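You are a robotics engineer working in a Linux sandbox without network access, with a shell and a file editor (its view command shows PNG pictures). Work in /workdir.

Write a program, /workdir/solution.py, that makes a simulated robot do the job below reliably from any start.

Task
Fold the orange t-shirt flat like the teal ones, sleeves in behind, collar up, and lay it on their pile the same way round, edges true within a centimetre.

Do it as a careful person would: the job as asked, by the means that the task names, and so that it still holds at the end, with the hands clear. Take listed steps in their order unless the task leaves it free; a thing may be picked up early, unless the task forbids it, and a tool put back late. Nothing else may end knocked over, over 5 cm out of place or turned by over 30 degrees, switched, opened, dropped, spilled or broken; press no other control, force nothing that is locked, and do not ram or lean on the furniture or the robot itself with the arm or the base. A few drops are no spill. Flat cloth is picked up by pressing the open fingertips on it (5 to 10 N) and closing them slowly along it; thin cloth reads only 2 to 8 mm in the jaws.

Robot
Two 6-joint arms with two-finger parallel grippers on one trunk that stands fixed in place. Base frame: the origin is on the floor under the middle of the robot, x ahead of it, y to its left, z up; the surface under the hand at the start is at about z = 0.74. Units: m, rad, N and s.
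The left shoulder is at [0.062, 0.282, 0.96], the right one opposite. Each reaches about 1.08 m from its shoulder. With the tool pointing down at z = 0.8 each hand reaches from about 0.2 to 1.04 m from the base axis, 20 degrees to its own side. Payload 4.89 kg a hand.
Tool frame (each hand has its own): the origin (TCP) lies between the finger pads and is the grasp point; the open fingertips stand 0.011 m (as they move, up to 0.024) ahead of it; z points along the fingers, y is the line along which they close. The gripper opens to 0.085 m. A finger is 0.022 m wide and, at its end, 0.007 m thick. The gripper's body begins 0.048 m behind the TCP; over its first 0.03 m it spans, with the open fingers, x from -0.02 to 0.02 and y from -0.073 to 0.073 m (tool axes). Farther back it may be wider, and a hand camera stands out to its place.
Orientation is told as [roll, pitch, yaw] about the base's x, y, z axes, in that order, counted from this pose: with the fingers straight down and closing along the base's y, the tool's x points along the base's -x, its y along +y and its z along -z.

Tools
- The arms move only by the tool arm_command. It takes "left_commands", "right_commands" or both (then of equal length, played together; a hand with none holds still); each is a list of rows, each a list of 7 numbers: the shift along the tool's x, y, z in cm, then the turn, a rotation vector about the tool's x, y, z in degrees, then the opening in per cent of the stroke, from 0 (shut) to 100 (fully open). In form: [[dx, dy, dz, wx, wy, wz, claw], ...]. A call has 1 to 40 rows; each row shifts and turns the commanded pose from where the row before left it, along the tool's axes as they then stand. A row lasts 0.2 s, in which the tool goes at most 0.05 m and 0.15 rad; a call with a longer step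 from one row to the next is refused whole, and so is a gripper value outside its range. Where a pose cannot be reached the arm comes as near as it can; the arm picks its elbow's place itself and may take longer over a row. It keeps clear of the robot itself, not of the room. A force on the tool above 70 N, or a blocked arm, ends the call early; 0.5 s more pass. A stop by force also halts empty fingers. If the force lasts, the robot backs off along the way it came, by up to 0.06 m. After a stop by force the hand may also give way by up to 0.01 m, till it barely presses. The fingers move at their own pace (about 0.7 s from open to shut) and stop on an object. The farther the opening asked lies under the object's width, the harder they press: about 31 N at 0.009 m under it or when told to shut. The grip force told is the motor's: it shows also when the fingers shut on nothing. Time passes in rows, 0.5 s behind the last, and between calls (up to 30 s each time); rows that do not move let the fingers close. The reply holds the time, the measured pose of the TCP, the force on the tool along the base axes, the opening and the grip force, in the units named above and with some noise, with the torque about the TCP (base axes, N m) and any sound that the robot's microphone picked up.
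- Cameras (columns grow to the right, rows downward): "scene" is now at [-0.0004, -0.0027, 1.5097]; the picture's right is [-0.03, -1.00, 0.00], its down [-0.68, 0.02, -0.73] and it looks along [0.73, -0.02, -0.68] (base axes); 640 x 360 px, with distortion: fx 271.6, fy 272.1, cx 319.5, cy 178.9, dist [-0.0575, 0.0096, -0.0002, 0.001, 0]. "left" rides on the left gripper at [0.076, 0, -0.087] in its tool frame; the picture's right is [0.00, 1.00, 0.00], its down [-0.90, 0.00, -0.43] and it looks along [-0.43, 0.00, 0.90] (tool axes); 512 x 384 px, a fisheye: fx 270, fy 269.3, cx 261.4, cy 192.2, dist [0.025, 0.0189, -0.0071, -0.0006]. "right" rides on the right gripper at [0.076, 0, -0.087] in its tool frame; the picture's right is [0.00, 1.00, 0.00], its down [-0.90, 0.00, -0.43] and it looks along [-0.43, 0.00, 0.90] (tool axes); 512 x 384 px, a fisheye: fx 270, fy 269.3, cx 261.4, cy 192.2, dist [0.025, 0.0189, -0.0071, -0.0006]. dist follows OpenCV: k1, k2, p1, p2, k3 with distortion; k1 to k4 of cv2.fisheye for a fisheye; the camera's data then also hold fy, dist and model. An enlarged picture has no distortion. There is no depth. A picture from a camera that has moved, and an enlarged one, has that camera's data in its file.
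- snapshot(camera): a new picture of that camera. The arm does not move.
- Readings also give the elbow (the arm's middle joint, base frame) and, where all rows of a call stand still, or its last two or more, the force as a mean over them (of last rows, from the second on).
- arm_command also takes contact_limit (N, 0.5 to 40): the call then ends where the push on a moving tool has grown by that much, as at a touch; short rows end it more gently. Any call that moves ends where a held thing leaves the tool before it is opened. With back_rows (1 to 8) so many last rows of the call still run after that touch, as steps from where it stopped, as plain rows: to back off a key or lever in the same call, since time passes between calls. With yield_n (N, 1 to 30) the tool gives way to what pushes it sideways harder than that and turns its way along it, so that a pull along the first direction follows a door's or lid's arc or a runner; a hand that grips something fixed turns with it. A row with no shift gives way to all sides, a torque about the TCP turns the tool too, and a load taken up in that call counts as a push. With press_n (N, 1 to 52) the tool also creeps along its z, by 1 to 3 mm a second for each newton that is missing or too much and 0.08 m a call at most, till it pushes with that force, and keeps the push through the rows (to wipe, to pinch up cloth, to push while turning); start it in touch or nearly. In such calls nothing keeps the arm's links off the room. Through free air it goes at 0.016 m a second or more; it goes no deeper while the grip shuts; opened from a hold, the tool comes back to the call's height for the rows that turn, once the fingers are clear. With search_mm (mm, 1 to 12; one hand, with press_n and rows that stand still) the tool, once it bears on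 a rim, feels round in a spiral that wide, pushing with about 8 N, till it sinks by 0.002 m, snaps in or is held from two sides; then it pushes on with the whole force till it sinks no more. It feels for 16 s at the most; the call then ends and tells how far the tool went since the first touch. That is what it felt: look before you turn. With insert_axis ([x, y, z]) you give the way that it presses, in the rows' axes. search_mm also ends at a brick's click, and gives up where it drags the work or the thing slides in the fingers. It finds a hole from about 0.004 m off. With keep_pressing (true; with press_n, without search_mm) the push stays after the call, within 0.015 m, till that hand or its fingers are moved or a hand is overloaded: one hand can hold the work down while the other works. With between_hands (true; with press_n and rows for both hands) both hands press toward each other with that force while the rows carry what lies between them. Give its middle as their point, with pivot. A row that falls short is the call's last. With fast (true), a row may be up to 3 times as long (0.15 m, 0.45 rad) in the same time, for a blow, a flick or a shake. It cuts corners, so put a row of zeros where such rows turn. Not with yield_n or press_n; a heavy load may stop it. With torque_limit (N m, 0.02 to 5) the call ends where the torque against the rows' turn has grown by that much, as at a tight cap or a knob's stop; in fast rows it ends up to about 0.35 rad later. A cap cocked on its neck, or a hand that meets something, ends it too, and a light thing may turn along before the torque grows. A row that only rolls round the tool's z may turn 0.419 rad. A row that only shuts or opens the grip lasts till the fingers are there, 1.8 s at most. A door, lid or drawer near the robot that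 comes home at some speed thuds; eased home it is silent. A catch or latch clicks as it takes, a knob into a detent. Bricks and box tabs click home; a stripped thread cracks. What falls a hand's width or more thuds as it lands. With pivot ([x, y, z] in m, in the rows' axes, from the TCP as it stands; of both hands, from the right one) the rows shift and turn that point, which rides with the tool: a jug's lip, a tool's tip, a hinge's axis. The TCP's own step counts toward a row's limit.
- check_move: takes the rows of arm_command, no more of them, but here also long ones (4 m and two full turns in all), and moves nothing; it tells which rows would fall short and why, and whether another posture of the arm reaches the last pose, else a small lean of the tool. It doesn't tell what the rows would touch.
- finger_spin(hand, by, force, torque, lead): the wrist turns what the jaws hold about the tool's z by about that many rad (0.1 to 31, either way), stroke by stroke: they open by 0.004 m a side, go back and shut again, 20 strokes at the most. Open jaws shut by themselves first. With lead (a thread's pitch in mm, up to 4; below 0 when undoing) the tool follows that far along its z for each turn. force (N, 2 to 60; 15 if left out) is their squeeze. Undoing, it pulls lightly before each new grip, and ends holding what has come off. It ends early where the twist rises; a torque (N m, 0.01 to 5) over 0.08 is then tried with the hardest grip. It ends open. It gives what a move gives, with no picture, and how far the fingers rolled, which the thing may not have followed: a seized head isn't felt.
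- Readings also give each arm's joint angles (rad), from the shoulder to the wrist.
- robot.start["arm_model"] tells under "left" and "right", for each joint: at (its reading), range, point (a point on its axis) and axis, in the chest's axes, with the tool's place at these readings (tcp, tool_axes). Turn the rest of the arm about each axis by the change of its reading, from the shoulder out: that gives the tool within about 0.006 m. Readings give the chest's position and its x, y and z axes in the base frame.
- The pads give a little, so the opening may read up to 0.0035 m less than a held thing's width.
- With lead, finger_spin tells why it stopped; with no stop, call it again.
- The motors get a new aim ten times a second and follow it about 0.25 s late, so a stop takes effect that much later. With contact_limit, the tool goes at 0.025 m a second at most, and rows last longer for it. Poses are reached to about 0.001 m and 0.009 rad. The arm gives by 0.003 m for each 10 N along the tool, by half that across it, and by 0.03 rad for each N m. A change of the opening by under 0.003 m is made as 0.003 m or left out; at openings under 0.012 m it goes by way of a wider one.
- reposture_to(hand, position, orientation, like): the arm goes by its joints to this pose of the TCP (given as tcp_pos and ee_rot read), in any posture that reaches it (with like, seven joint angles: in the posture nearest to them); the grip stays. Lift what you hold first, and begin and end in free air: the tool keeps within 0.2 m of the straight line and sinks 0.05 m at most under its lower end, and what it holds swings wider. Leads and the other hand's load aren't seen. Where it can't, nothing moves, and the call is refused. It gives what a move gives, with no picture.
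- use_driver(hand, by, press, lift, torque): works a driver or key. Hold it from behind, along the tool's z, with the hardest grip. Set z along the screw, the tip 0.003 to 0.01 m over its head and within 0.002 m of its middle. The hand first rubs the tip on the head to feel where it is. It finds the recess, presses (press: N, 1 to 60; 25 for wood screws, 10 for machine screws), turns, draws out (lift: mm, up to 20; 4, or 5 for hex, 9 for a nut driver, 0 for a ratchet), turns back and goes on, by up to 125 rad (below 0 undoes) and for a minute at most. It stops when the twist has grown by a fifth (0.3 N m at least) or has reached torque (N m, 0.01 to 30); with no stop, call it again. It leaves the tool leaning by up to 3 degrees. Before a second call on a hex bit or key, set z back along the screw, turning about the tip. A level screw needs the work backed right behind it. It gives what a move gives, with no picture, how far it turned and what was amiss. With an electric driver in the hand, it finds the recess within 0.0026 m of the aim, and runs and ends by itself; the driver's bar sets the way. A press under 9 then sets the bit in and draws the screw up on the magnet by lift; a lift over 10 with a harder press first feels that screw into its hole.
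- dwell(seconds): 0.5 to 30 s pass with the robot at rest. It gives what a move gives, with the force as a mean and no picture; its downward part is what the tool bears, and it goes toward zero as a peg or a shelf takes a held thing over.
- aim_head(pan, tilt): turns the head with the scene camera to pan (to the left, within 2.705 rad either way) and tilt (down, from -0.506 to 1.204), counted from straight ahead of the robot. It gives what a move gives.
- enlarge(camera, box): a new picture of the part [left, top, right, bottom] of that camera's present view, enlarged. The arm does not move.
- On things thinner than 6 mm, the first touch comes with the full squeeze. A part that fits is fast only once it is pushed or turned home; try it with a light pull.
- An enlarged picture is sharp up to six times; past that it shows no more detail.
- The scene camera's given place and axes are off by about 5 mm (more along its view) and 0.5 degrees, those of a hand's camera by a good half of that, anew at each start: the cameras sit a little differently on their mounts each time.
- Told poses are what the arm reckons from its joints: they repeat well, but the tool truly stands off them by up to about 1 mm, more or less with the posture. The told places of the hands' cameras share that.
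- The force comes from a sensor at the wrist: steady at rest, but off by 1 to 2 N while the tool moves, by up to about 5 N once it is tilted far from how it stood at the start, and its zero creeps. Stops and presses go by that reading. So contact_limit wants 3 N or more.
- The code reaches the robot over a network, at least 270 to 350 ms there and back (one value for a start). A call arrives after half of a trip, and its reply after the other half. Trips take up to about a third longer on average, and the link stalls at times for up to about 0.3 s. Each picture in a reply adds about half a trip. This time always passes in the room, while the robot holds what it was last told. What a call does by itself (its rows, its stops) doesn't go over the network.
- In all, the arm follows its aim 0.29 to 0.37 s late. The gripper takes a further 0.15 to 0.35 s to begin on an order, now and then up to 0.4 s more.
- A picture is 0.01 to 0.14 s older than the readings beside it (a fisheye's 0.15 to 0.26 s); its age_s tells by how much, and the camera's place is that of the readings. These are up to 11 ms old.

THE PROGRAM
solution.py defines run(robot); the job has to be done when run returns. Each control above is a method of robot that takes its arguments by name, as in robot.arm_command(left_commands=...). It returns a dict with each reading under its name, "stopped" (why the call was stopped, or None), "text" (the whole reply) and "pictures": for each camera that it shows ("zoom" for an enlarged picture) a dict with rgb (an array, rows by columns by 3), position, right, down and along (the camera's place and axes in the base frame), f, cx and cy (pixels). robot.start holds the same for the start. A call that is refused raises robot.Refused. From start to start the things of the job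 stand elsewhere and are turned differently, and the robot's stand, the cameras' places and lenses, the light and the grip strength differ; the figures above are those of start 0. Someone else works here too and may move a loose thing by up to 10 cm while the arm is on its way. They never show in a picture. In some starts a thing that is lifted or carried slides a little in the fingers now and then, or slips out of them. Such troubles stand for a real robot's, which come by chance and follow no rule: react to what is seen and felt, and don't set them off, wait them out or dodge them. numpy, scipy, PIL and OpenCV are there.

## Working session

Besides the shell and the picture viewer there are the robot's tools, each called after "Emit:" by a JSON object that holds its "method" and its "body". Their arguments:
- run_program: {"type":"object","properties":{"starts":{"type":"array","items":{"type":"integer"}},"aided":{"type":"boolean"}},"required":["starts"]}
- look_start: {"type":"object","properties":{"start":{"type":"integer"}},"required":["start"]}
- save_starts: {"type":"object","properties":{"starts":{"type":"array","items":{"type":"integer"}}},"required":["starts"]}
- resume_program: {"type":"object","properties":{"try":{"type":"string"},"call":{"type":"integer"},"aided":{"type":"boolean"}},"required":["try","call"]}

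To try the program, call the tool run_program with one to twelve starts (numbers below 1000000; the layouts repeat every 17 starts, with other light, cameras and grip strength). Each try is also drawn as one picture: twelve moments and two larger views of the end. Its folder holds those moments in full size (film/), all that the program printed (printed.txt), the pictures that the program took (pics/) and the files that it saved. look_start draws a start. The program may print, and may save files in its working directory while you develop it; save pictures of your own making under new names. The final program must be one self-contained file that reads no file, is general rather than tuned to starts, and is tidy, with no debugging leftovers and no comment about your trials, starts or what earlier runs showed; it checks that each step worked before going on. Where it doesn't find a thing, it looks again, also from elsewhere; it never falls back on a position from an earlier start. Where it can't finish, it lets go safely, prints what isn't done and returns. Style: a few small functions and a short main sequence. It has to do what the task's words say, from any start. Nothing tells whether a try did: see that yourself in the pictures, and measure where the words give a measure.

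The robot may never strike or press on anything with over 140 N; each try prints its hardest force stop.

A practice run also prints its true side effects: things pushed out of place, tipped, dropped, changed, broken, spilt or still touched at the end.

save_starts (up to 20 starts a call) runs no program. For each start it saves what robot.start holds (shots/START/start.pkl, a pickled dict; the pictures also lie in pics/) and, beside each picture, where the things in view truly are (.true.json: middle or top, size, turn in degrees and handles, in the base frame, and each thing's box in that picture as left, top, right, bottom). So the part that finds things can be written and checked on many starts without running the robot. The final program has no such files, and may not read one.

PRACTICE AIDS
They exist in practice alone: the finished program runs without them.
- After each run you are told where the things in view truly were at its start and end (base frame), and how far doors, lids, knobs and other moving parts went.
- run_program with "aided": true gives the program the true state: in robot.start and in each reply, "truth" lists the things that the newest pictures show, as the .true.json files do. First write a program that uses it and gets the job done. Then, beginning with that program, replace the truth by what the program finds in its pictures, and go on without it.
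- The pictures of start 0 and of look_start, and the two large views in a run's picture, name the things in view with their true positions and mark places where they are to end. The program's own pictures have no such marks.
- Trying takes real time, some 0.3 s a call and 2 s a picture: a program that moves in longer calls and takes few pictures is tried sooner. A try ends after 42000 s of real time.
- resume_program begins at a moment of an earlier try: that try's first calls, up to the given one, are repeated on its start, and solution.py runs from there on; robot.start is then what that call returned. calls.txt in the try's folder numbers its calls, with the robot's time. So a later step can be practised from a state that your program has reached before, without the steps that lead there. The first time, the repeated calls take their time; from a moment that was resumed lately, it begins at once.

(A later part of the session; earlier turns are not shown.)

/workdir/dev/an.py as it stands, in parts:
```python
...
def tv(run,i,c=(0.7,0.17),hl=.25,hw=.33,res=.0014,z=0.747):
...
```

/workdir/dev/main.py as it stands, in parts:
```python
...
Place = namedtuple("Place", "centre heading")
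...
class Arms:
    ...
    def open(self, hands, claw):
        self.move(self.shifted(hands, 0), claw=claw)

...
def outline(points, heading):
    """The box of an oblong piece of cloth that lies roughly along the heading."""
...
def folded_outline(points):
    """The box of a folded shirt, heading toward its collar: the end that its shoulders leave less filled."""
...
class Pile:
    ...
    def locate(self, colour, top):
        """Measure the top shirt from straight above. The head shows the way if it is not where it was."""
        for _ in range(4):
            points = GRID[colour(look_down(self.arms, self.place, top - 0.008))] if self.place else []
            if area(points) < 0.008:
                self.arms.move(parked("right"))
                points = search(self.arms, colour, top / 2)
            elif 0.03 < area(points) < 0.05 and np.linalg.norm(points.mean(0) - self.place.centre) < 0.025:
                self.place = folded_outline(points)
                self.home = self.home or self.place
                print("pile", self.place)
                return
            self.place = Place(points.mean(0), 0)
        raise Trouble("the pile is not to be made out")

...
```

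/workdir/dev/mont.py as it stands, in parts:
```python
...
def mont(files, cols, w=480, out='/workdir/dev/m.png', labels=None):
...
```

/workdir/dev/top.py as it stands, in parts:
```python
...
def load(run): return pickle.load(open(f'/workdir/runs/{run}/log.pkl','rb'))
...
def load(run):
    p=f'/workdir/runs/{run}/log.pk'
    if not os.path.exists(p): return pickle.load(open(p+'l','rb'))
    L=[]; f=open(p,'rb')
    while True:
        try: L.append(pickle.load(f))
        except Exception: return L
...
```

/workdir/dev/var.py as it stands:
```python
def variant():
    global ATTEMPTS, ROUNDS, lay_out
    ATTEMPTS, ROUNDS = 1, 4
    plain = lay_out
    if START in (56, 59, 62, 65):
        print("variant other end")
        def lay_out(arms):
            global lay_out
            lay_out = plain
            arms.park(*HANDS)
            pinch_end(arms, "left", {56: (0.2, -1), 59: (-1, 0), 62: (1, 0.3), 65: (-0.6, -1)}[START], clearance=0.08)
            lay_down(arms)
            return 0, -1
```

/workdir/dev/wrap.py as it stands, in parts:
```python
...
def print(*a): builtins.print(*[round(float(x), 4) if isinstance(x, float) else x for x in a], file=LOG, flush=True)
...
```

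```bash
cd /workdir; python3 - <<'E'
p='dev/main.py'; s=open(p).read()
old='''                self.place = folded_outline(points)
                self.home = self.home or self.place
                print("pile", self.place)
                return
            self.place = Place(points.mean(0), 0)
'''
new='''                self.place = outline(points, self.place.heading) if self.home else folded_outline(points)
                self.home = self.home or self.place
                print("pile", self.place)
                return
            self.place = Place(points.mean(0), self.place.heading if self.place else 0)
'''
assert old in s
s=s.replace(old,new); open(p,'w').write(s)
E
cat dev/main.py dev/wrap.py dev/var.py > solution.py; SD=1 WAY=1 python3 dev/dry.py | tail -8; grep -n "^pile" /tmp/log.txt | tail -8 | cut -c1-200; cat dev/dry.py
```

```text
/tmp
17:pile Outline(centre=array([ 0.962, -0.423]), heading=np.float64(-0.20988178934111137), length=np.float64(0.2165563603165582), width=array([0.167, 0.168, 0.169, 0.169, 0.169, 0.169, 0.171, 0.173, 0.
26:pile Outline(centre=array([ 0.671, -0.247]), heading=np.float64(0.014750236811295043), length=np.float64(0.21583259628840867), width=array([0.166, 0.166, 0.168, 0.168, 0.166, 0.17 , 0.17 , 0.17 , 0
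72:pile Outline(centre=array([ 0.671, -0.247]), heading=np.float64(0.014714885827647099), length=np.float64(0.21583362131085668), width=array([0.166, 0.166, 0.168, 0.168, 0.166, 0.17 , 0.17 , 0.17 , 0
96:pile Outline(centre=array([ 0.675, -0.25 ]), heading=np.float64(-0.03808638892848951), length=np.float64(0.20886164733094958), width=array([0.176, 0.176, 0.18 , 0.18 , 0.182, 0.186, 0.19 , 0.192, 0
105:pile Outline(centre=array([ 0.958, -0.422]), heading=np.float64(-0.2438417687887908), length=np.float64(0.2091886459316541), width=array([0.176, 0.178, 0.18 , 0.182, 0.185, 0.188, 0.189, 0.193, 0.
# kinematic dry run: fake robot, canned top views
import sys, os, pickle, traceback, numpy as np, cv2
os.chdir('/tmp'); sys.path.insert(0,'/workdir'); sys.path.insert(0,'/workdir/dev')
open('log.txt','w').close()
from scipy.spatial.transform import Rotation as Rot
import solution as S
from top import load,pic
_fa=S.from_above; fa=lambda p,h=0.005:_fa(p,h); L=load('004_start12')
def moved(im,c0,t0,c1,t1):
    q=(S.GRID-c1)@S.axes(t1).T@S.axes(t0)+c0
    return cv2.remap(im,((S.GRID[0,0,1]-q[...,1])/S.CELL).astype(np.float32),((S.GRID[0,0,0]-q[...,0])/S.CELL).astype(np.float32),1,borderMode=cv2.BORDER_REPLICATE)
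heaps=[fa(pic('004_start12',i)) for i in (3,10,19)]
diag=moved(fa(pic('004_start12',27)),(0,0),0,(0.06,0),0)
flat=fa(pic('011_start12',17)); strip=fa(pic('013_start12',5),0.012); pile=fa(pic('019_start12',5),0.032); packet=fa(pic('015_start12',13),0.015)
W={'pile':(np.array(eval(os.environ.get('PILE','0.969,-0.428'))),np.radians(float(os.environ.get('TH',-13)))),'n':0}
SD=int(os.environ.get('SD',1)); WAY=int(os.environ.get('WAY',1))
def flip(im,sd,way,c):
    q=(S.GRID-c)*(way,sd)+(c[0]-(0.05 if way<0 else 0)*0,c[1])+((-0.12 if way<0 else 0),0)
    return cv2.remap(im,((S.GRID[0,0,1]-q[...,1])/S.CELL).astype(np.float32),((S.GRID[0,0,0]-q[...,0])/S.CELL).astype(np.float32),1,borderMode=cv2.BORDER_REPLICATE)
def from_above(p,h=0):
    st=[f.name for f in traceback.extract_stack()]
    if 'pinch_end' in st: W['n']+=1; return heaps[(W['n']-1)%3]
    if 'take_shoulder' in st: return flip(diag,SD,1,(0.8,0.15))
    if 'fold_line' in st: return flat if WAY*SD==1 and SD==1 else flip(flat,SD,WAY,(0.8,0.15))
    if 'measure_strip' in st: return moved(strip,(0.691,0.199),-0.785,(0.705,0.15+0.04*SD),-0.785*SD)
    if 'check_on_pile' in st or 'put_back' in st: return np.where((np.linalg.norm(S.GRID-W['pile'][0],axis=2)<0.17)[...,None],moved(packet,(0.77,0.07),np.radians(55),*W['pile']),np.uint8([190,185,170]))
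    return moved(pile,(0.969,-0.428),np.radians(-13),*W['pile'])
S.from_above=from_above
sp=S.Pile.slide
def slide(a,g,*r,**k): sp(a,g,*r,**k); W['pile']=(g.centre,g.heading)
S.Pile.slide=slide
class Fake:
    Refused=KeyError
    def __init__(s): s.st=dict(L[0][1]); s.start=s.st
    def arm_command(s,**kw):
        st=dict(s.st); st['stopped']=None; who=[f.name for f in traceback.extract_stack()]
        for h in S.HANDS:
            if h+'_commands' not in kw: continue
            p=np.array(st[h+'_tcp_pos']); R=Rot.from_euler('xyz',st[h+'_ee_rot']).as_matrix()@S.down(0); rows=kw[h+'_commands']; assert 0<len(rows)<=40
            for row in rows:
                assert np.linalg.norm(row[:3])<=5.001 and np.linalg.norm(row[3:6])<8.6 and 0<=row[6]<=100
                p=p+R@row[:3]/100; R=R@Rot.from_rotvec(np.radians(row[3:6])).as_matrix()
            if 'touch_down' in who: p[2]=0.792 if 'slide' in who else 0.766; st['stopped']='touch'
            if 'pull_taut' in who: p=(p if 'spread_diagonally' in who else (p+2*np.array(st[h+'_tcp_pos']))/3); st['stopped']='touch'
            st[h+'_tcp_pos']=p.round(4).tolist(); st[h+'_ee_rot']=Rot.from_matrix(R@S.down(0)).as_euler('xyz').round(3).tolist(); st[h+'_gripper_width']=max(0.0036,rows[-1][6]*0.00085)
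        st['t']=round(st['t']+0.2*len(rows)+0.85,1); s.st=st; return st
    def snapshot(s,camera): return {'pictures':{camera:pic('019_start12',5)}}
    def enlarge(s,camera,box): return {'pictures':{'zoom':pic('011_start12',11) if WAY>0 else pic('004_start12',3)}}
    def dwell(s,**k): return s.st
    def aim_head(s,pan,tilt): s.st=dict(s.st); s.st['head pan, tilt']=[pan,tilt]; return s.st
S.run(Fake())
```

Emit:
{"method": "run_program", "body": {"starts": [54,55,56,57,58,59,60,61,62,63,64,65], "aided": true}}

```text
start 54: the program ran to its end; ended at 252 s after 95 calls; force stops 0; side effects: none; picture: runs/023_start54/film.png
truly, at the start (base frame, m): orange t-shirt middle [0.77, 0.046, 0.766], its own corners (two of the hem, then the upper outer ends) [[0.788, 0.04, 0.741], [0.751, 0.096, 0.741], [0.728, 0.131, 0.745], [0.839, -0.025, 0.741]], the middle of its top edge [0.765, 0.161, 0.741], 24% lying open; folded teal t-shirt middle [0.778, -0.332, 0.771], turned -91.0 degrees; folded teal t-shirt middle [0.776, -0.33, 0.75], turned -93.0 degrees
truly, at the end (base frame, m): orange t-shirt middle [0.759, -0.326, 0.796], its own corners (two of the hem, then the upper outer ends) [[0.827, -0.288, 0.797], [0.831, -0.375, 0.787], [0.812, -0.286, 0.812], [0.817, -0.33, 0.79]], the middle of its top edge [0.871, -0.321, 0.783], 28% lying open
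/workdir/runs/023_start54

start 55: the program ran to its end; ended at 393 s after 138 calls; force stops 0; side effects: none; picture: runs/023_start55/film.png
truly, at the start (base frame, m): orange t-shirt middle [0.802, -0.035, 0.766], its own corners (two of the hem, then the upper outer ends) [[0.819, -0.044, 0.741], [0.793, 0.017, 0.741], [0.776, 0.056, 0.745], [0.857, -0.117, 0.741]], the middle of its top edge [0.818, 0.079, 0.741], 24% lying open; folded teal t-shirt middle [0.733, -0.247, 0.771], turned -94.0 degrees; folded teal t-shirt middle [0.731, -0.248, 0.75], turned -96.0 degrees
truly, at the end (base frame, m): orange t-shirt middle [0.796, 0.118, 0.744], its own corners (two of the hem, then the upper outer ends) [[0.665, 0.342, 0.742], [0.944, 0.345, 0.757], [0.875, 0.01, 0.741], [0.556, 0.011, 0.747]], the middle of its top edge [0.804, -0.077, 0.742], 87% lying open; folded teal t-shirt middle [0.727, -0.248, 0.771], turned -94.0 degrees
/workdir/runs/023_start55

start 56: the program ran to its end; ended at 8 s after 5 calls; force stops 0; side effects: none; picture: runs/023_start56/film.png
truly, at the start (base frame, m): orange t-shirt middle [0.839, -0.106, 0.766], its own corners (two of the hem, then the upper outer ends) [[0.856, -0.114, 0.741], [0.826, -0.054, 0.741], [0.807, -0.016, 0.745], [0.9, -0.184, 0.741]], the middle of its top edge [0.846, 0.009, 0.741], 24% lying open; folded teal t-shirt middle [0.938, -0.416, 0.771], turned -109.0 degrees
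truly, at the end (base frame, m): orange t-shirt middle [0.839, -0.106, 0.766], its own corners (two of the hem, then the upper outer ends) [[0.856, -0.114, 0.741], [0.826, -0.054, 0.741], [0.807, -0.016, 0.745], [0.9, -0.184, 0.741]], the middle of its top edge [0.846, 0.009, 0.741], 24% lying open
/workdir/runs/023_start56

start 57: the program ran to its end; ended at 263 s after 95 calls; force stops 0; side effects: none; picture: runs/023_start57/film.png
truly, at the start (base frame, m): orange t-shirt middle [0.774, -0.025, 0.766], its own corners (two of the hem, then the upper outer ends) [[0.792, -0.03, 0.741], [0.755, 0.025, 0.741], [0.731, 0.06, 0.745], [0.844, -0.095, 0.741]], the middle of its top edge [0.767, 0.09, 0.741], 24% lying open
truly, at the end (base frame, m): orange t-shirt middle [0.94, -0.376, 0.794], its own corners (two of the hem, then the upper outer ends) [[1.021, -0.312, 0.785], [1.006, -0.437, 0.787], [1.02, -0.354, 0.799], [0.976, -0.409, 0.788]], the middle of its top edge [1.051, -0.384, 0.783], 29% lying open
/workdir/runs/023_start57

start 58: the program ran to its end; ended at 440 s after 149 calls; force stops 0; side effects: none; picture: runs/023_start58/film.png
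truly, at the start (base frame, m): orange t-shirt middle [0.836, -0.104, 0.766], its own corners (two of the hem, then the upper outer ends) [[0.852, -0.112, 0.741], [0.825, -0.051, 0.741], [0.807, -0.013, 0.745], [0.893, -0.184, 0.741]], the middle of its top edge [0.848, 0.011, 0.741], 24% lying open; folded teal t-shirt middle [0.831, -0.569, 0.771], turned -83.0 degrees; folded teal t-shirt middle [0.831, -0.562, 0.75], turned -86.0 degrees
truly, at the end (base frame, m): orange t-shirt middle [0.802, 0.104, 0.746], its own corners (two of the hem, then the upper outer ends) [[0.937, 0.33, 0.742], [0.709, 0.319, 0.742], [0.558, -0.002, 0.741], [0.887, 0.002, 0.741]], the middle of its top edge [0.803, -0.083, 0.742], 81% lying open
/workdir/runs/023_start58

start 59: the program ran to its end; ended at 377 s after 133 calls; force stops 0; side effects: none; picture: runs/023_start59/film.png
truly, at the start (base frame, m): orange t-shirt middle [0.823, -0.104, 0.766], its own corners (two of the hem, then the upper outer ends) [[0.838, -0.115, 0.741], [0.822, -0.05, 0.741], [0.812, -0.009, 0.745], [0.865, -0.194, 0.741]], the middle of its top edge [0.857, 0.006, 0.741], 24% lying open; folded teal t-shirt middle [0.809, -0.388, 0.771], turned -100.0 degrees; folded teal t-shirt middle [0.807, -0.39, 0.75], turned -102.0 degrees
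truly, at the end (base frame, m): orange t-shirt middle [0.794, -0.376, 0.796], its own corners (two of the hem, then the upper outer ends) [[0.88, -0.357, 0.787], [0.858, -0.432, 0.791], [0.863, -0.346, 0.803], [0.832, -0.427, 0.806]], the middle of its top edge [0.903, -0.369, 0.783], 27% lying open
/workdir/runs/023_start59

start 60: the program ran to its end; ended at 261 s after 95 calls; force stops 0; side effects: none; picture: runs/023_start60/film.png
truly, at the start (base frame, m): orange t-shirt middle [0.771, 0.213, 0.766], its own corners (two of the hem, then the upper outer ends) [[0.79, 0.212, 0.741], [0.742, 0.258, 0.741], [0.711, 0.287, 0.745], [0.855, 0.16, 0.741]], the middle of its top edge [0.74, 0.324, 0.741], 24% lying open; folded teal t-shirt middle [0.791, -0.217, 0.771], turned -122.0 degrees; folded teal t-shirt middle [0.789, -0.208, 0.75], turned -125.0 degrees
truly, at the end (base frame, m): orange t-shirt middle [0.772, -0.208, 0.796], its own corners (two of the hem, then the upper outer ends) [[0.834, -0.228, 0.783], [0.756, -0.306, 0.793], [0.845, -0.232, 0.793], [0.789, -0.242, 0.794]], the middle of its top edge [0.879, -0.251, 0.783], 29% lying open
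/workdir/runs/023_start60

start 61: the program ran to its end; ended at 249 s after 95 calls; force stops 0; side effects: none; picture: runs/023_start61/film.png
truly, at the start (base frame, m): orange t-shirt middle [0.765, -0.087, 0.766], its own corners (two of the hem, then the upper outer ends) [[0.78, -0.098, 0.741], [0.765, -0.033, 0.741], [0.755, 0.008, 0.745], [0.806, -0.176, 0.741]], the middle of its top edge [0.799, 0.024, 0.741], 24% lying open; folded teal t-shirt middle [0.72, -0.494, 0.771], turned -87.0 degrees; folded teal t-shirt middle [0.72, -0.489, 0.75], turned -89.0 degrees
truly, at the end (base frame, m): orange t-shirt middle [0.703, -0.488, 0.797], its own corners (two of the hem, then the upper outer ends) [[0.78, -0.438, 0.789], [0.777, -0.514, 0.784], [0.748, -0.428, 0.816], [0.757, -0.509, 0.79]], the middle of its top edge [0.813, -0.477, 0.783], 26% lying open; folded teal t-shirt middle [0.716, -0.485, 0.771], turned -89.0 degrees; folded teal t-shirt middle [0.714, -0.482, 0.75], turned -92.0 degrees
/workdir/runs/023_start61

start 62: the program ran to its end; ended at 28 s after 11 calls; force stops 0; side effects: none; picture: runs/023_start62/film.png
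truly, at the start (base frame, m): orange t-shirt middle [0.848, -0.148, 0.766], its own corners (two of the hem, then the upper outer ends) [[0.863, -0.16, 0.741], [0.85, -0.094, 0.741], [0.842, -0.053, 0.745], [0.886, -0.239, 0.741]], the middle of its top edge [0.887, -0.039, 0.741], 24% lying open; folded teal t-shirt middle [0.83, -0.51, 0.771], turned -93.0 degrees; folded teal t-shirt middle [0.828, -0.51, 0.75], turned -95.0 degrees
truly, at the end (base frame, m): orange t-shirt middle [0.85, -0.146, 0.763], its own corners (two of the hem, then the upper outer ends) [[0.863, -0.16, 0.741], [0.849, -0.093, 0.741], [0.839, -0.051, 0.746], [0.885, -0.24, 0.741]], the middle of its top edge [0.88, -0.04, 0.742], 24% lying open
/workdir/runs/023_start62

start 63: the program ran to its end; ended at 263 s after 95 calls; force stops 0; side effects: none; picture: runs/023_start63/film.png
truly, at the start (base frame, m): orange t-shirt middle [0.85, -0.079, 0.766], its own corners (two of the hem, then the upper outer ends) [[0.865, -0.09, 0.741], [0.849, -0.025, 0.741], [0.839, 0.016, 0.745], [0.892, -0.168, 0.741]], the middle of its top edge [0.883, 0.031, 0.741], 24% lying open
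truly, at the end (base frame, m): orange t-shirt middle [0.951, -0.418, 0.797], its own corners (two of the hem, then the upper outer ends) [[1.001, -0.39, 0.783], [1.003, -0.473, 0.793], [1.022, -0.38, 0.807], [1.006, -0.455, 0.791]], the middle of its top edge [1.063, -0.434, 0.783], 27% lying open
/workdir/runs/023_start63

start 64: the program ran to its end; ended at 264 s after 98 calls; force stops 0; side effects: none; picture: runs/023_start64/film.png
truly, at the start (base frame, m): orange t-shirt middle [0.84, -0.124, 0.766], its own corners (two of the hem, then the upper outer ends) [[0.859, -0.128, 0.741], [0.817, -0.076, 0.741], [0.791, -0.043, 0.745], [0.916, -0.188, 0.741]], the middle of its top edge [0.824, -0.01, 0.741], 24% lying open; folded teal t-shirt middle [0.899, -0.508, 0.771], turned -89.0 degrees
truly, at the end (base frame, m): orange t-shirt middle [0.882, -0.503, 0.796], its own corners (two of the hem, then the upper outer ends) [[0.955, -0.472, 0.784], [0.93, -0.584, 0.797], [0.93, -0.449, 0.804], [0.932, -0.54, 0.792]], the middle of its top edge [1.002, -0.486, 0.796], 28% lying open
/workdir/runs/023_start64

start 65: the program ran to its end; ended at 347 s after 123 calls; force stops 0; side effects: none; picture: runs/023_start65/film.png
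truly, at the start (base frame, m): orange t-shirt middle [0.834, 0.243, 0.766], its own corners (two of the hem, then the upper outer ends) [[0.853, 0.242, 0.741], [0.802, 0.286, 0.741], [0.77, 0.313, 0.745], [0.92, 0.194, 0.741]], the middle of its top edge [0.797, 0.352, 0.741], 24% lying open; folded teal t-shirt middle [0.834, -0.106, 0.771], turned -97.0 degrees; folded teal t-shirt middle [0.832, -0.109, 0.75], turned -99.0 degrees
truly, at the end (base frame, m): orange t-shirt middle [0.581, 0.301, 0.754], its own corners (two of the hem, then the upper outer ends) [[0.627, 0.411, 0.749], [0.621, 0.459, 0.789], [0.667, 0.229, 0.741], [0.622, 0.26, 0.741]], the middle of its top edge [0.505, 0.106, 0.742], 36% lying open
/workdir/runs/023_start65
```

```bash
cd /workdir; for s in $(seq 54 65); do echo "== $s"; grep -v '^\[' runs/023_start$s/log.txt | grep -v '^pile' | cut -c1-330; done
```

```text
== 54
flat Place(centre=array([0.797, 0.063]), heading=np.float64(-1.5624441161430909)) [0.149 0.156] -0.2454 0.0051
strip [ 0.065 -0.   ] 0.0052 Outline(centre=array([0.693, 0.176]), heading=np.float64(-0.7902898133284035), length=np.float64(0.42506412869257176), width=array([0.163, 0.168, 0.171, 0.173, 0.174, 0.174, 0.173, 0.171, 0.171, 0.171, 0.17 , 0.171, 0.168, 0.167, 0.156]))
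packet [-0.     0.004  0.    -0.001] [-0.085 -0.087 -0.087 -0.089 -0.088 -0.09  -0.094 -0.094 -0.094 -0.094 -0.092 -0.092] [0.083 0.085 0.085 0.087 0.088 0.09  0.09  0.092 0.094 0.094 0.094 0.09 ] [-0.036 -0.003] 0.005
== 55
open_shirt: the hands did not hold a hem corner and the opposite sleeve
open_shirt: the shirt lies face down
open_shirt: the hands did not hold a hem corner and the opposite sleeve
open_shirt: the shirt lies face down
fold_and_stack: the shirt does not come open
Not done: the orange shirt does not lie neatly folded on the pile.
== 56
variant other end
fold_and_stack: the left hand cannot reach [ 0.94 -0.19  0.74]
Not done: the orange shirt does not lie neatly folded on the pile.
== 57
flat Place(centre=array([0.793, 0.068]), heading=np.float64(-1.5835783123916876)) [0.154 0.147] -0.2479 0.0051
strip [ 0.065 -0.003] 0.0052 Outline(centre=array([0.687, 0.179]), heading=np.float64(-0.7949748857965244), length=np.float64(0.4252017480233895), width=array([0.174, 0.177, 0.175, 0.173, 0.173, 0.17 , 0.17 , 0.168, 0.168, 0.167, 0.167, 0.168, 0.168, 0.167, 0.168]))
packet [ 0.002  0.004  0.002 -0.002] [-0.087 -0.089 -0.091 -0.089 -0.091 -0.091 -0.092 -0.094 -0.098 -0.098 -0.096 -0.096] [0.081 0.081 0.081 0.083 0.085 0.088 0.09  0.094 0.096 0.096 0.096 0.094] [-0.035 -0.003] 0.0051
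== 58
open_shirt: the hands did not hold a hem corner and the opposite sleeve
open_shirt: the shirt lies face down
open_shirt: the shirt lies face down
flat Place(centre=array([0.803, 0.055]), heading=np.float64(-1.9101256568045735)) [0.168 0.097] -0.2163 0.0049
open_shirt: the shirt does not lie flat
fold_and_stack: the shirt does not come open
Not done: the orange shirt does not lie neatly folded on the pile.
== 59
variant other end
open_shirt: the hands did not hold a hem corner and the opposite sleeve
open_shirt: the hem corner was in the right hand
flat Place(centre=array([0.798, 0.087]), heading=np.float64(-1.6736338962011965)) [0.149 0.141] -0.2397 0.0049
strip [0.065 0.01 ] 0.0051 Outline(centre=array([0.697, 0.185]), heading=np.float64(-0.7827193326732712), length=np.float64(0.42730840101875034), width=array([0.171, 0.171, 0.17 , 0.168, 0.168, 0.168, 0.167, 0.167, 0.167, 0.167, 0.165, 0.168, 0.168, 0.17 , 0.168]))
packet [ 0.002 -0.002 -0.002 -0.002] [-0.081 -0.083 -0.083 -0.085 -0.084 -0.086 -0.09  -0.09  -0.094 -0.095 -0.095 -0.095] [0.083 0.083 0.083 0.085 0.086 0.09  0.092 0.092 0.092 0.093 0.091 0.091] [-0.038  0.01 ] 0.0047
== 60
flat Place(centre=array([0.799, 0.081]), heading=np.float64(-1.6090410629720944)) [0.143 0.151] -0.2361 0.0053
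strip [0.072 0.008] 0.0053 Outline(centre=array([0.694, 0.177]), heading=np.float64(-0.769300225203942), length=np.float64(0.41872412751070387), width=array([0.15 , 0.159, 0.16 , 0.164, 0.164, 0.166, 0.166, 0.164, 0.163, 0.163, 0.163, 0.164, 0.164, 0.161, 0.159]))
packet [ 0.001  0.002  0.01  -0.007] [-0.086 -0.09  -0.092 -0.094 -0.097 -0.105 -0.109 -0.107 -0.105 -0.105 -0.104 -0.104] [0.076 0.076 0.076 0.079 0.081 0.083 0.083 0.085 0.085 0.088 0.09  0.09 ] [-0.027  0.004] 0.0052
== 61
flat Place(centre=array([0.799, 0.072]), heading=np.float64(-1.6015242886630596)) [0.144 0.154] -0.2418 0.005
strip [ 0.066 -0.003] 0.0058 Outline(centre=array([0.688, 0.184]), heading=np.float64(-0.8054055726240527), length=np.float64(0.4235719508504049), width=array([0.163, 0.166, 0.167, 0.17 , 0.17 , 0.17 , 0.17 , 0.17 , 0.17 , 0.168, 0.17 , 0.17 , 0.17 , 0.164, 0.153]))
packet [ 0.     0.004 -0.003 -0.003] [-0.088 -0.088 -0.09  -0.088 -0.088 -0.088 -0.089 -0.091 -0.091 -0.091 -0.089 -0.089] [0.08  0.08  0.082 0.084 0.086 0.088 0.091 0.093 0.095 0.095 0.095 0.091] [-0.035 -0.006] 0.0053
== 62
variant other end
fold_and_stack: the left hand holds no cloth
Not done: the orange shirt does not lie neatly folded on the pile.
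== 63
flat Place(centre=array([0.802, 0.093]), heading=np.float64(-1.5770826371370974)) [0.144 0.149] -0.2455 0.005
strip [0.071 0.   ] 0.0058 Outline(centre=array([0.694, 0.179]), heading=np.float64(-0.7879577167472751), length=np.float64(0.42996280671190135), width=array([0.165, 0.167, 0.167, 0.167, 0.167, 0.168, 0.17 , 0.17 , 0.17 , 0.168, 0.167, 0.165, 0.165, 0.167, 0.158]))
packet [ 0.005  0.     0.003 -0.006] [-0.086 -0.089 -0.089 -0.091 -0.092 -0.096 -0.098 -0.098 -0.099 -0.101 -0.101 -0.101] [0.083 0.083 0.083 0.085 0.086 0.088 0.088 0.091 0.091 0.089 0.087 0.085] [-0.037 -0.003] 0.0051
== 64
flat Place(centre=array([0.797, 0.086]), heading=np.float64(-1.5849823916225967)) [0.145 0.147] -0.2364 0.0052
strip [0.068 0.003] 0.0054 Outline(centre=array([0.695, 0.182]), heading=np.float64(-0.7925850002887065), length=np.float64(0.42140863980168647), width=array([0.166, 0.167, 0.167, 0.166, 0.166, 0.164, 0.163, 0.163, 0.161, 0.161, 0.163, 0.163, 0.161, 0.16 , 0.151]))
packet [ 0.008  0.002  0.008 -0.014] [-0.085 -0.087 -0.091 -0.098 -0.1   -0.108 -0.112 -0.112 -0.106 -0.094 -0.094 -0.094] [0.081 0.081 0.081 0.081 0.08  0.078 0.076 0.076 0.076 0.074 0.07  0.064] [-0.036 -0.002] 0.0049
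fold_and_stack: the shirt's edges are not true to the pile's
Not done: the orange shirt does not lie neatly folded on the pile.
== 65
variant other end
open_shirt: the hem corner was in the right hand
open_shirt: the hem corner was in the right hand
open_shirt: the hem corner was in the right hand
open_shirt: the hands did not hold a hem corner and the opposite sleeve
fold_and_stack: the shirt does not come open
Not done: the orange shirt does not lie neatly folded on the pile.
```

```bash
cd /workdir; cat dev/a2.py; cat dev/a4.py; cat dev/a5.py; cat dev/a6.py; cat dev/an.py; cat dev/top.py
```

```text
import sys; sys.path.insert(0,'/workdir/dev')
from an import *
R=sys.argv[1]; name=sys.argv[2]
import glob
ims=[];labs=[]
for d in sorted(glob.glob(f'/workdir/runs/{R}_start*')):
    run=os.path.basename(d); L=load(run)
    for i,p in pics(run,name):
        ims.append(tv(run,i,c=(0.74,0.15),hl=.32,hw=.33,res=.0016)); labs.append(f'{run[9:]} {i}')
mont(ims,int(sys.argv[3]) if len(sys.argv)>3 else 5,400,labels=labs); print(len(ims))
import sys,glob,re; sys.path.insert(0,'/workdir/dev')
from an import *
R=sys.argv[1]
ims=[];labs=[]
for s in sys.argv[2:]:
    run=f'{R}_start{s}'; L=load(run)
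    row=[]
    for i,(w,r) in enumerate(L,1):
        if r.get('pictures') and ('pinch_end/search' in w or 'take_shoulder/search' in w):
            row.append((tv(run,i,c=(0.72,0.15),hl=.3,hw=.42,res=.0021),f'{s} {i}'))
            if 'take_sh' in w:
                while len(row)%5: row.append((np.zeros((10,400,3),np.uint8),''))
    ims+=[a for a,b in row]; labs+=[b for a,b in row]
    while len(ims)%5: ims.append(np.zeros((10,400,3),np.uint8)); labs.append('')
mont(ims,5,400,labels=labs); print(len(ims))
import sys,glob,re; sys.path.insert(0,'/workdir/dev')
from an import *
for R in sys.argv[1:]:
  for d in sorted(glob.glob(f'/workdir/runs/{R}_start*')):
    run=os.path.basename(d); L=load(run); s=''
    for i,(w,r) in enumerate(L,1):
        if 'pull_taut' in w:
            g=np.linalg.norm(np.array(r['left_tcp_pos'])-r['right_tcp_pos'])
            t=f"{w.split()[1][:8]} g={g:.3f}{'*' if r['stopped'] else ' '} y={r['left_ee_rot'][2]:+.2f},{r['right_ee_rot'][2]:+.2f} F={r['left_gripper_force']:.0f},{r['right_gripper_force']:.0f} w={r['left_gripper_width']*1e3:.1f},{r['right_gripper_width']*1e3:.1f}"
            if 'hold_opp' in w: s+=f"\n{run[9:]} {i:3d} "
            s+=t+' | '
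    print(s,end='')
print()
import sys,glob,re; sys.path.insert(0,'/workdir/dev')
from an import *
import main as S
ims=[];labs=[]
for R in sys.argv[1:]:
  for d in sorted(glob.glob(f'/workdir/runs/{R}_start*')):
    run=os.path.basename(d); L=load(run)
    for i,p in pics(run,'check_on_pile')[:1 if R=='020' else 9]:
        j,q=[x for x in pics(run,'look') if x[0]<i and 'strip' not in L[x[0]-1][0] and 'check' not in L[x[0]-1][0]][-1]
        k,st=[x for x in pics(run,'strip') if x[0]<i][-1]
        pile=S.folded_outline(S.GRID[S.teal(S.from_above(q,0.032))])
        im=S.from_above(p,0.06); sh=S.GRID[S.orange(im)]; ch=S.GRID[S.white_print(im)]
        a,c=S.local(sh,pile); r,l=S.edges(sh,pile,np.linspace(-0.095,0.075,6))
        print(run,i,'pile',f'{pile.length:.3f} {pile.width.mean():.3f}','along',(np.array([a.min(),a.max()])*1e3).round(),'L',(l*1e3).round(),'R',(r*1e3).round(),'print',(S.local(ch,pile).mean(1)*1e3).round(),round(np.ptp(S.local(ch,pile)[1])*1e3))
        ims.append(top(p,pile.centre,pile.heading,0.742+0.06,.15,.15,.00075,box=(.229,.189))); labs.append(f'{run} {i}')
mont(ims,5,400,labels=labs); print(len(ims))
import sys; sys.path.insert(0,'/workdir/dev')
from top import *
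def orange_truth(r):
    for t in r.get('truth',[]):
        if 'orange' in str(t.get('name','')) : return t
def mark(im,c,hl,hw,res,p,col,txt=''):
    q=(int((hw-(p[1]-c[1]))/res),int((hl-(p[0]-c[0]))/res)); cv2.circle(im,q,5,col,2); cv2.putText(im,txt,(q[0]+6,q[1]-4),0,0.5,col,2)
def tv(run,i,c=(0.7,0.17),hl=.25,hw=.33,res=.0014,z=0.747):
    L=load(run); r=L[i-1][1]; p=list(r['pictures'].values())[0]
    im=top(p,c,0,z,hl,hw,res,grid=0)
    t=orange_truth(r)
    if t:
        for k,q in enumerate(t['own_corners']): mark(im,c,hl,hw,res,q,(255,0,0),'HHSS'[k])
        mark(im,c,hl,hw,res,t['neck'],(255,0,255),'N')
    for w,r2 in L[i:i+8]:
        if 'touch_down' in w:
            for h in ('left','right'): 
                if r2[h+'_tcp_pos'][2]<0.83: mark(im,c,hl,hw,res,r2[h+'_tcp_pos'],(0,255,0),h[0])
            break
    return im
import os,sys,pickle,cv2,numpy as np
sys.path.insert(0,'/workdir/dev')
from mont import mont
def project(pic, P):
    d = np.asarray(P, float) - np.asarray(pic["position"])
    z = np.maximum(d @ np.asarray(pic["along"]), 1e-3)
    x, y = d @ np.asarray(pic["right"]) / z, d @ np.asarray(pic["down"]) / z
    k = pic.get("dist"); r2 = x * x + y * y
    if k is not None and pic["model"] == "fisheye":
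        r = np.sqrt(r2) + 1e-9; t = np.arctan(r)
        s = t * (1 + k[0] * t**2 + k[1] * t**4 + k[2] * t**6 + k[3] * t**8) / r
        x, y = x * s, y * s
    elif k is not None:
        s = 1 + k[0] * r2 + k[1] * r2**2 + k[4] * r2**3
        x, y = x * s + 2 * k[2] * x * y + k[3] * (r2 + 2 * x * x), y * s + k[2] * (r2 + 2 * y * y) + 2 * k[3] * x * y
    return np.stack([pic["f"] * x + pic["cx"], pic.get("fy", pic["f"]) * y + pic["cy"]], -1)
def top(pic,c,th,z,hl=.16,hw=.16,res=.0007,box=None,grid=0.05):
    f=np.array([np.cos(th),np.sin(th),0]); l=np.array([-f[1],f[0],0])
    u,v=np.meshgrid(np.arange(hl,-hl,-res),np.arange(hw,-hw,-res),indexing='ij')
    uv=project(pic,np.array([c[0],c[1],z])+u[...,None]*f+v[...,None]*l).astype(np.float32)
    im=cv2.remap(pic['rgb'][:,:,::-1].copy(),uv[...,0],uv[...,1],cv2.INTER_CUBIC)
    px=lambda a,b:(int((hw-b)/res),int((hl-a)/res))
    if grid:
        for a in np.arange(-.5,.5,grid):
            for b in np.arange(-.5,.5,grid): cv2.circle(im,px(a,b),2 if abs(a)+abs(b)>1e-6 else 4,(255,0,0),-1)
    if box: cv2.rectangle(im,px(box[0]/2,box[1]/2),px(-box[0]/2,-box[1]/2),(0,0,255),1)
    return im
def load(run): return pickle.load(open(f'/workdir/runs/{run}/log.pkl','rb'))
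def pic(run,i): return list(load(run)[i-1][1]['pictures'].values())[0]
import functools
@functools.lru_cache(4)
def load(run):
    p=f'/workdir/runs/{run}/log.pk'
    if not os.path.exists(p): return pickle.load(open(p+'l','rb'))
    L=[]; f=open(p,'rb')
    while True:
        try: L.append(pickle.load(f))
        except Exception: return L
def pics(run,name):
    return [(i,list(r['pictures'].values())[0]) for i,(w,r) in enumerate(load(run),1) if name in w and r.get('pictures')]
```

```bash
cd /workdir; python3 dev/a2.py 023 take_shoulder
```

```text
21
```

View /workdir/dev/m.png

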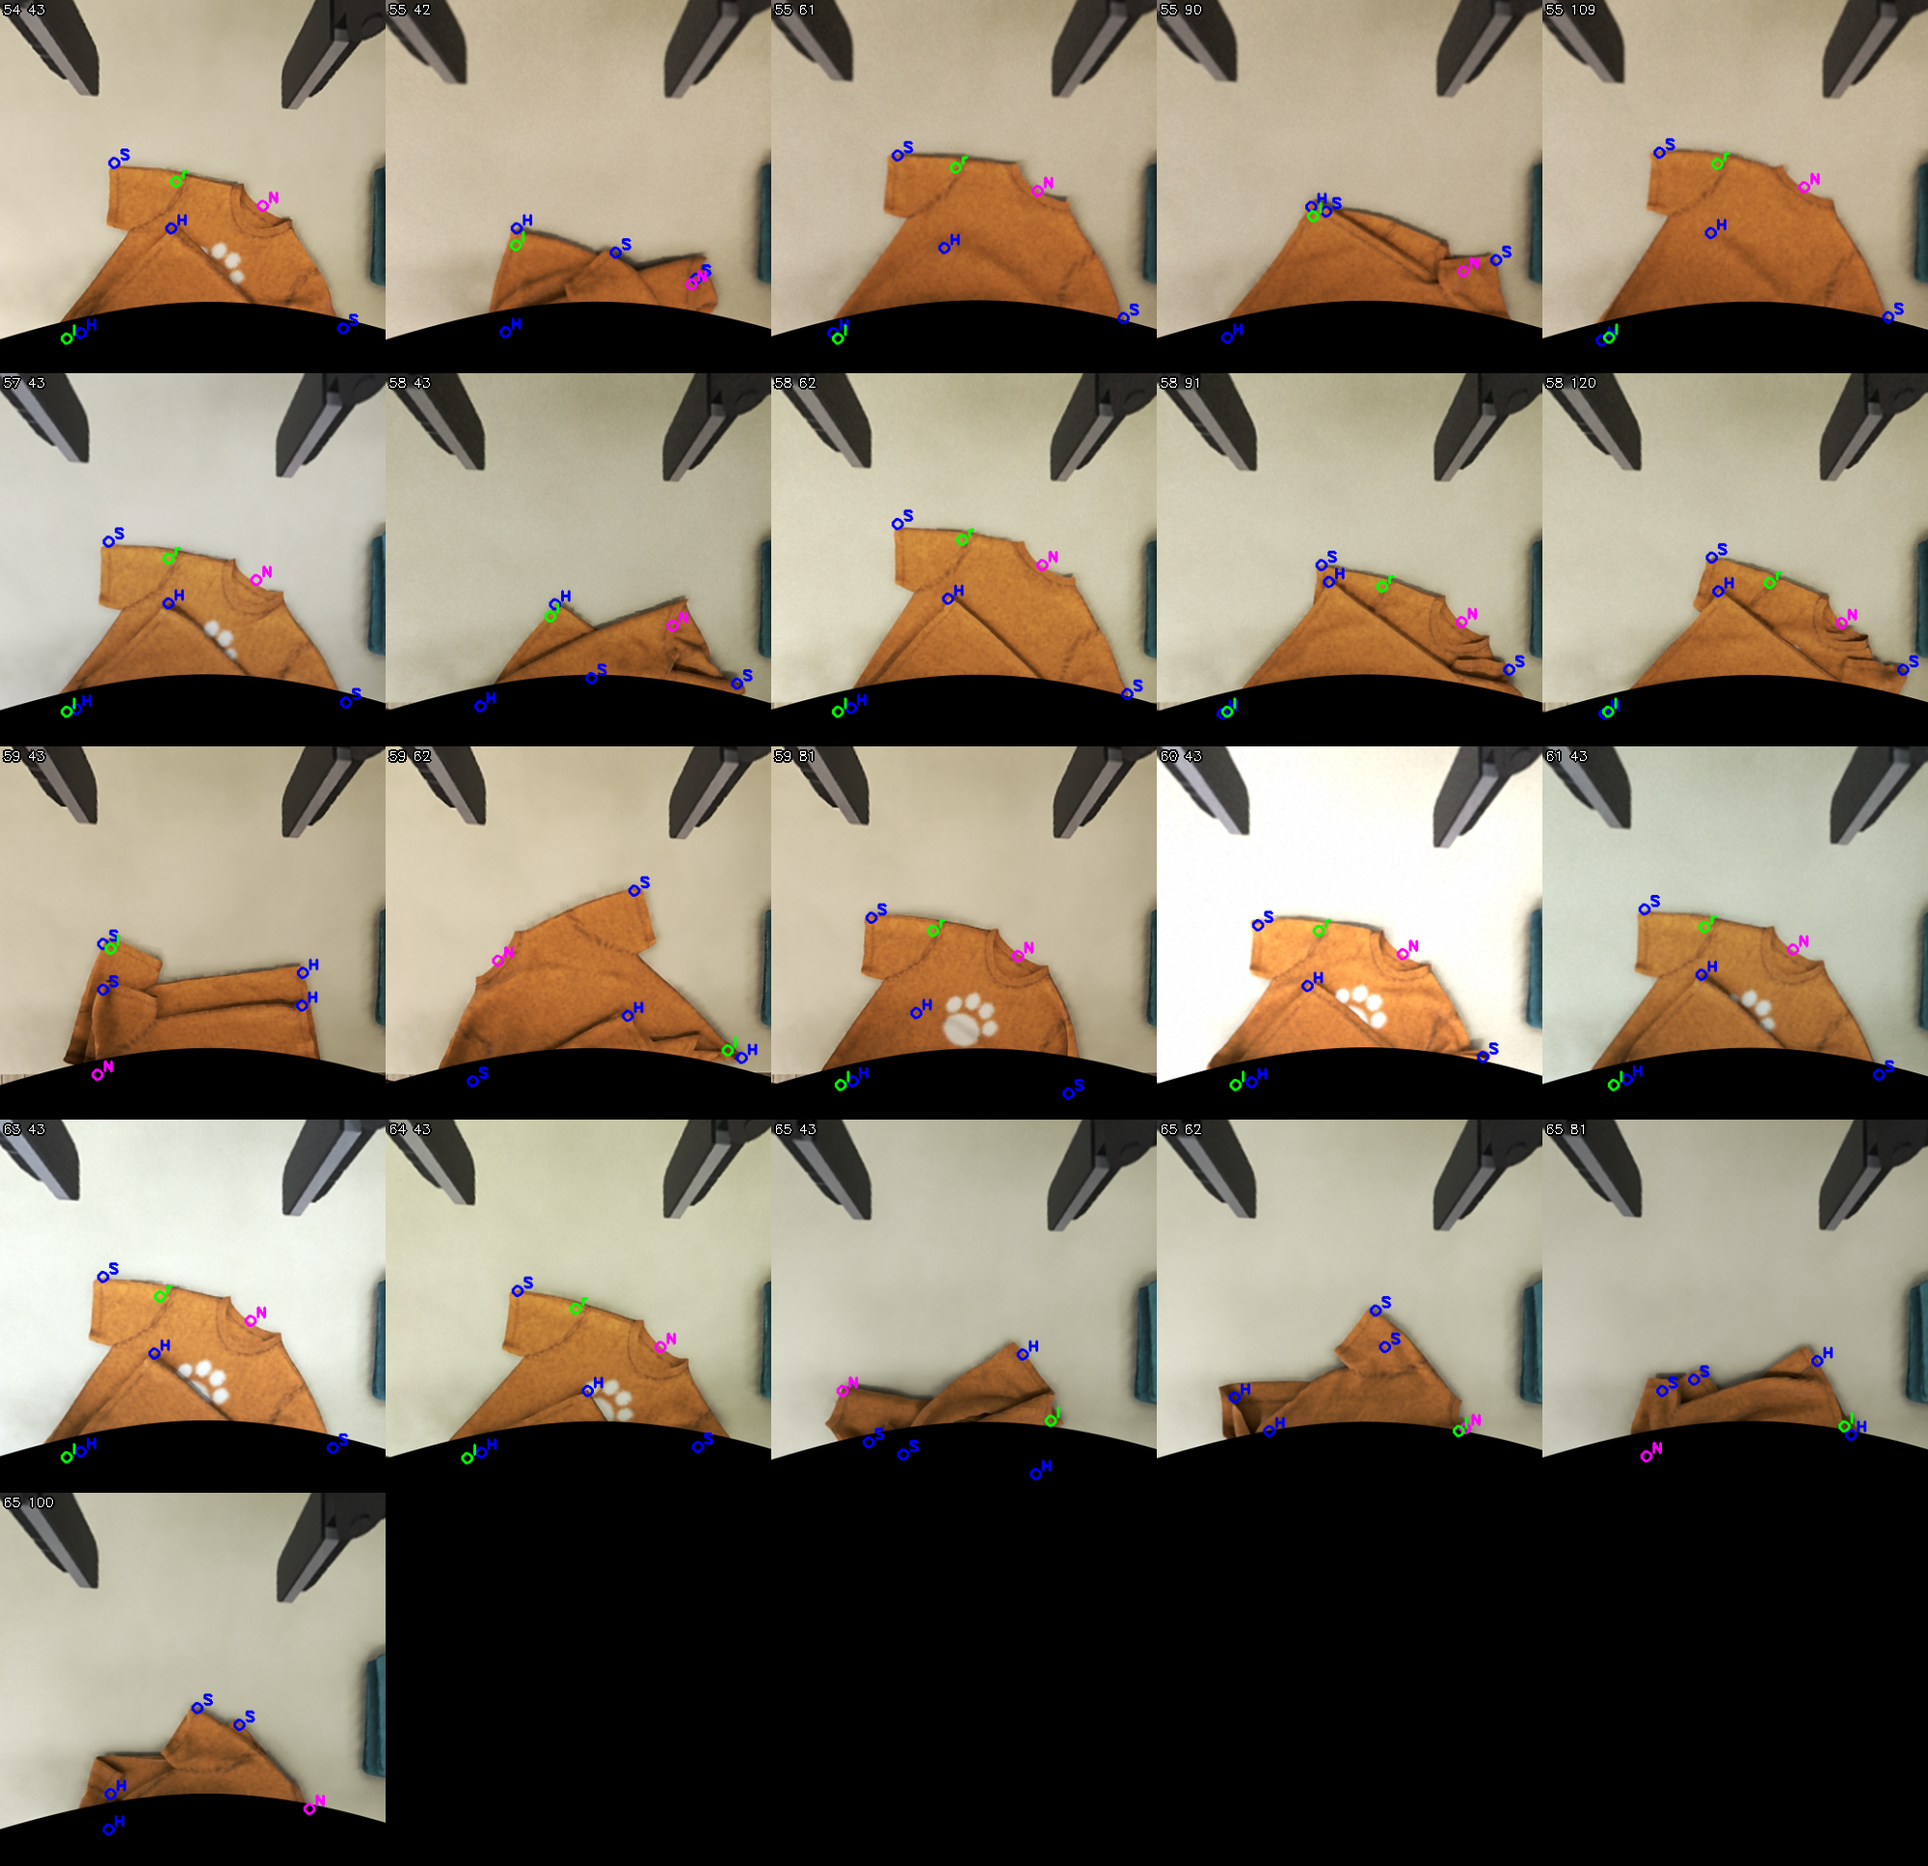

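```bash
cd /workdir; cat > dev/a4.py <<'E'
import sys,glob,re; sys.path.insert(0,'/workdir/dev')
from an import *
R=sys.argv[1]
ims=[];labs=[]
blank=np.zeros((10,400,3),np.uint8)
for s in sys.argv[2:]:
    run=f'{R}_start{s}'; L=load(run)
    for i,(w,r) in enumerate(L,1):
        if r.get('pictures') and any(k in w for k in ('pinch_end/search','take_shoulder','fold_line')):
            ims.append(tv(run,i,c=(0.72,0.15),hl=.3,hw=.42,res=.0021)); labs.append(f'{s} {i}')
    while len(ims)%5: ims.append(blank); labs.append('')
mont(ims,5,400,labels=labs); print(len(ims))
E
python3 dev/a4.py 023 55 58; sed -i 's/hold_opp/spread_d/' dev/a5.py; python3 dev/a5.py 023
```

```text
35

54  38 spread_d g=0.498  y=-1.20,+1.18 F=6,36 w=4.0,4.7 | lay_flat g=0.376* y=-1.57,-1.57 F=5,6 w=3.7,4.7 | fold_sid g=0.406* y=-1.56,+1.58 F=7,36 w=4.0,3.1 | 
55  37 spread_d g=0.392* y=-1.20,+1.26 F=34,34 w=3.2,3.6 | 
55  56 spread_d g=0.500  y=-1.20,+1.02 F=4,10 w=2.5,4.0 | lay_flat g=0.379  y=-1.56,-1.56 F=4,9 w=2.5,4.0 | 
55  85 spread_d g=0.496* y=-1.20,+1.32 F=10,34 w=4.0,3.2 | 
55 104 spread_d g=0.500  y=-1.20,+0.94 F=8,9 w=3.2,4.4 | lay_flat g=0.378  y=-1.57,-1.57 F=7,8 w=3.2,4.0 | 
57  38 spread_d g=0.498  y=-1.20,+1.06 F=5,6 w=4.1,4.4 | lay_flat g=0.374* y=-1.57,-1.57 F=4,4 w=4.1,4.4 | fold_sid g=0.415* y=-1.58,+1.56 F=6,6 w=4.4,4.4 | 
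58  38 spread_d g=0.464* y=-1.20,+1.66 F=4,21 w=4.3,4.0 | 
58  57 spread_d g=0.499  y=-1.20,+1.21 F=4,5 w=3.6,4.3 | lay_flat g=0.379  y=-1.57,-1.57 F=2,21 w=2.6,3.6 | 
58  86 spread_d g=0.487* y=-1.20,+1.66 F=4,20 w=4.0,5.0 | lay_flat g=0.378  y=-1.57,-1.57 F=4,4 w=4.0,4.3 | 
58 115 spread_d g=0.499  y=-1.21,+1.63 F=4,20 w=3.6,4.3 | lay_flat g=0.381  y=-1.57,-1.57 F=5,4 w=3.6,4.3 | 
59  38 spread_d g=0.385* y=-1.20,+1.38 F=12,4 w=3.6,4.0 | 
59  57 spread_d g=0.455* y=-1.20,+0.82 F=4,8 w=4.4,4.8 | 
59  76 spread_d g=0.490* y=-1.20,+1.72 F=11,7 w=4.0,3.6 | lay_flat g=0.341* y=-1.57,-1.57 F=10,8 w=4.0,4.4 | fold_sid g=0.406* y=-1.68,+1.47 F=9,7 w=4.0,4.0 | 
60  38 spread_d g=0.456* y=-1.20,+0.79 F=11,11 w=4.5,4.5 | lay_flat g=0.342* y=-1.57,-1.57 F=10,8 w=4.5,3.9 | fold_sid g=0.413* y=-1.61,+1.53 F=11,8 w=4.5,3.6 | 
61  38 spread_d g=0.484* y=-1.20,+1.18 F=10,5 w=4.1,4.3 | lay_flat g=0.353* y=-1.57,-1.57 F=10,34 w=4.1,3.2 | fold_sid g=0.408* y=-1.60,+1.54 F=6,8 w=4.1,3.5 | 
63  38 spread_d g=0.498  y=-1.20,+1.02 F=6,4 w=3.9,4.7 | lay_flat g=0.370* y=-1.57,-1.58 F=6,4 w=3.9,4.3 | fold_sid g=0.411* y=-1.58,+1.57 F=10,31 w=3.9,3.1 | 
64  38 spread_d g=0.449* y=-1.20,+1.26 F=7,29 w=4.4,4.0 | lay_flat g=0.348* y=-1.57,-1.57 F=7,7 w=4.4,3.6 | fold_sid g=0.407* y=-1.58,+1.56 F=9,10 w=4.0,3.6 | 
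65  38 spread_d g=0.330* y=-1.20,+1.26 F=41,8 w=4.4,4.0 | 
65  57 spread_d g=0.361* y=-1.20,+1.12 F=17,8 w=5.9,4.0 | 
65  76 spread_d g=0.379* y=-1.20,+1.14 F=14,18 w=4.4,6.4 | 
65  95 spread_d g=0.373* y=-1.20,+0.92 F=15,29 w=6.8,4.0 | 
```

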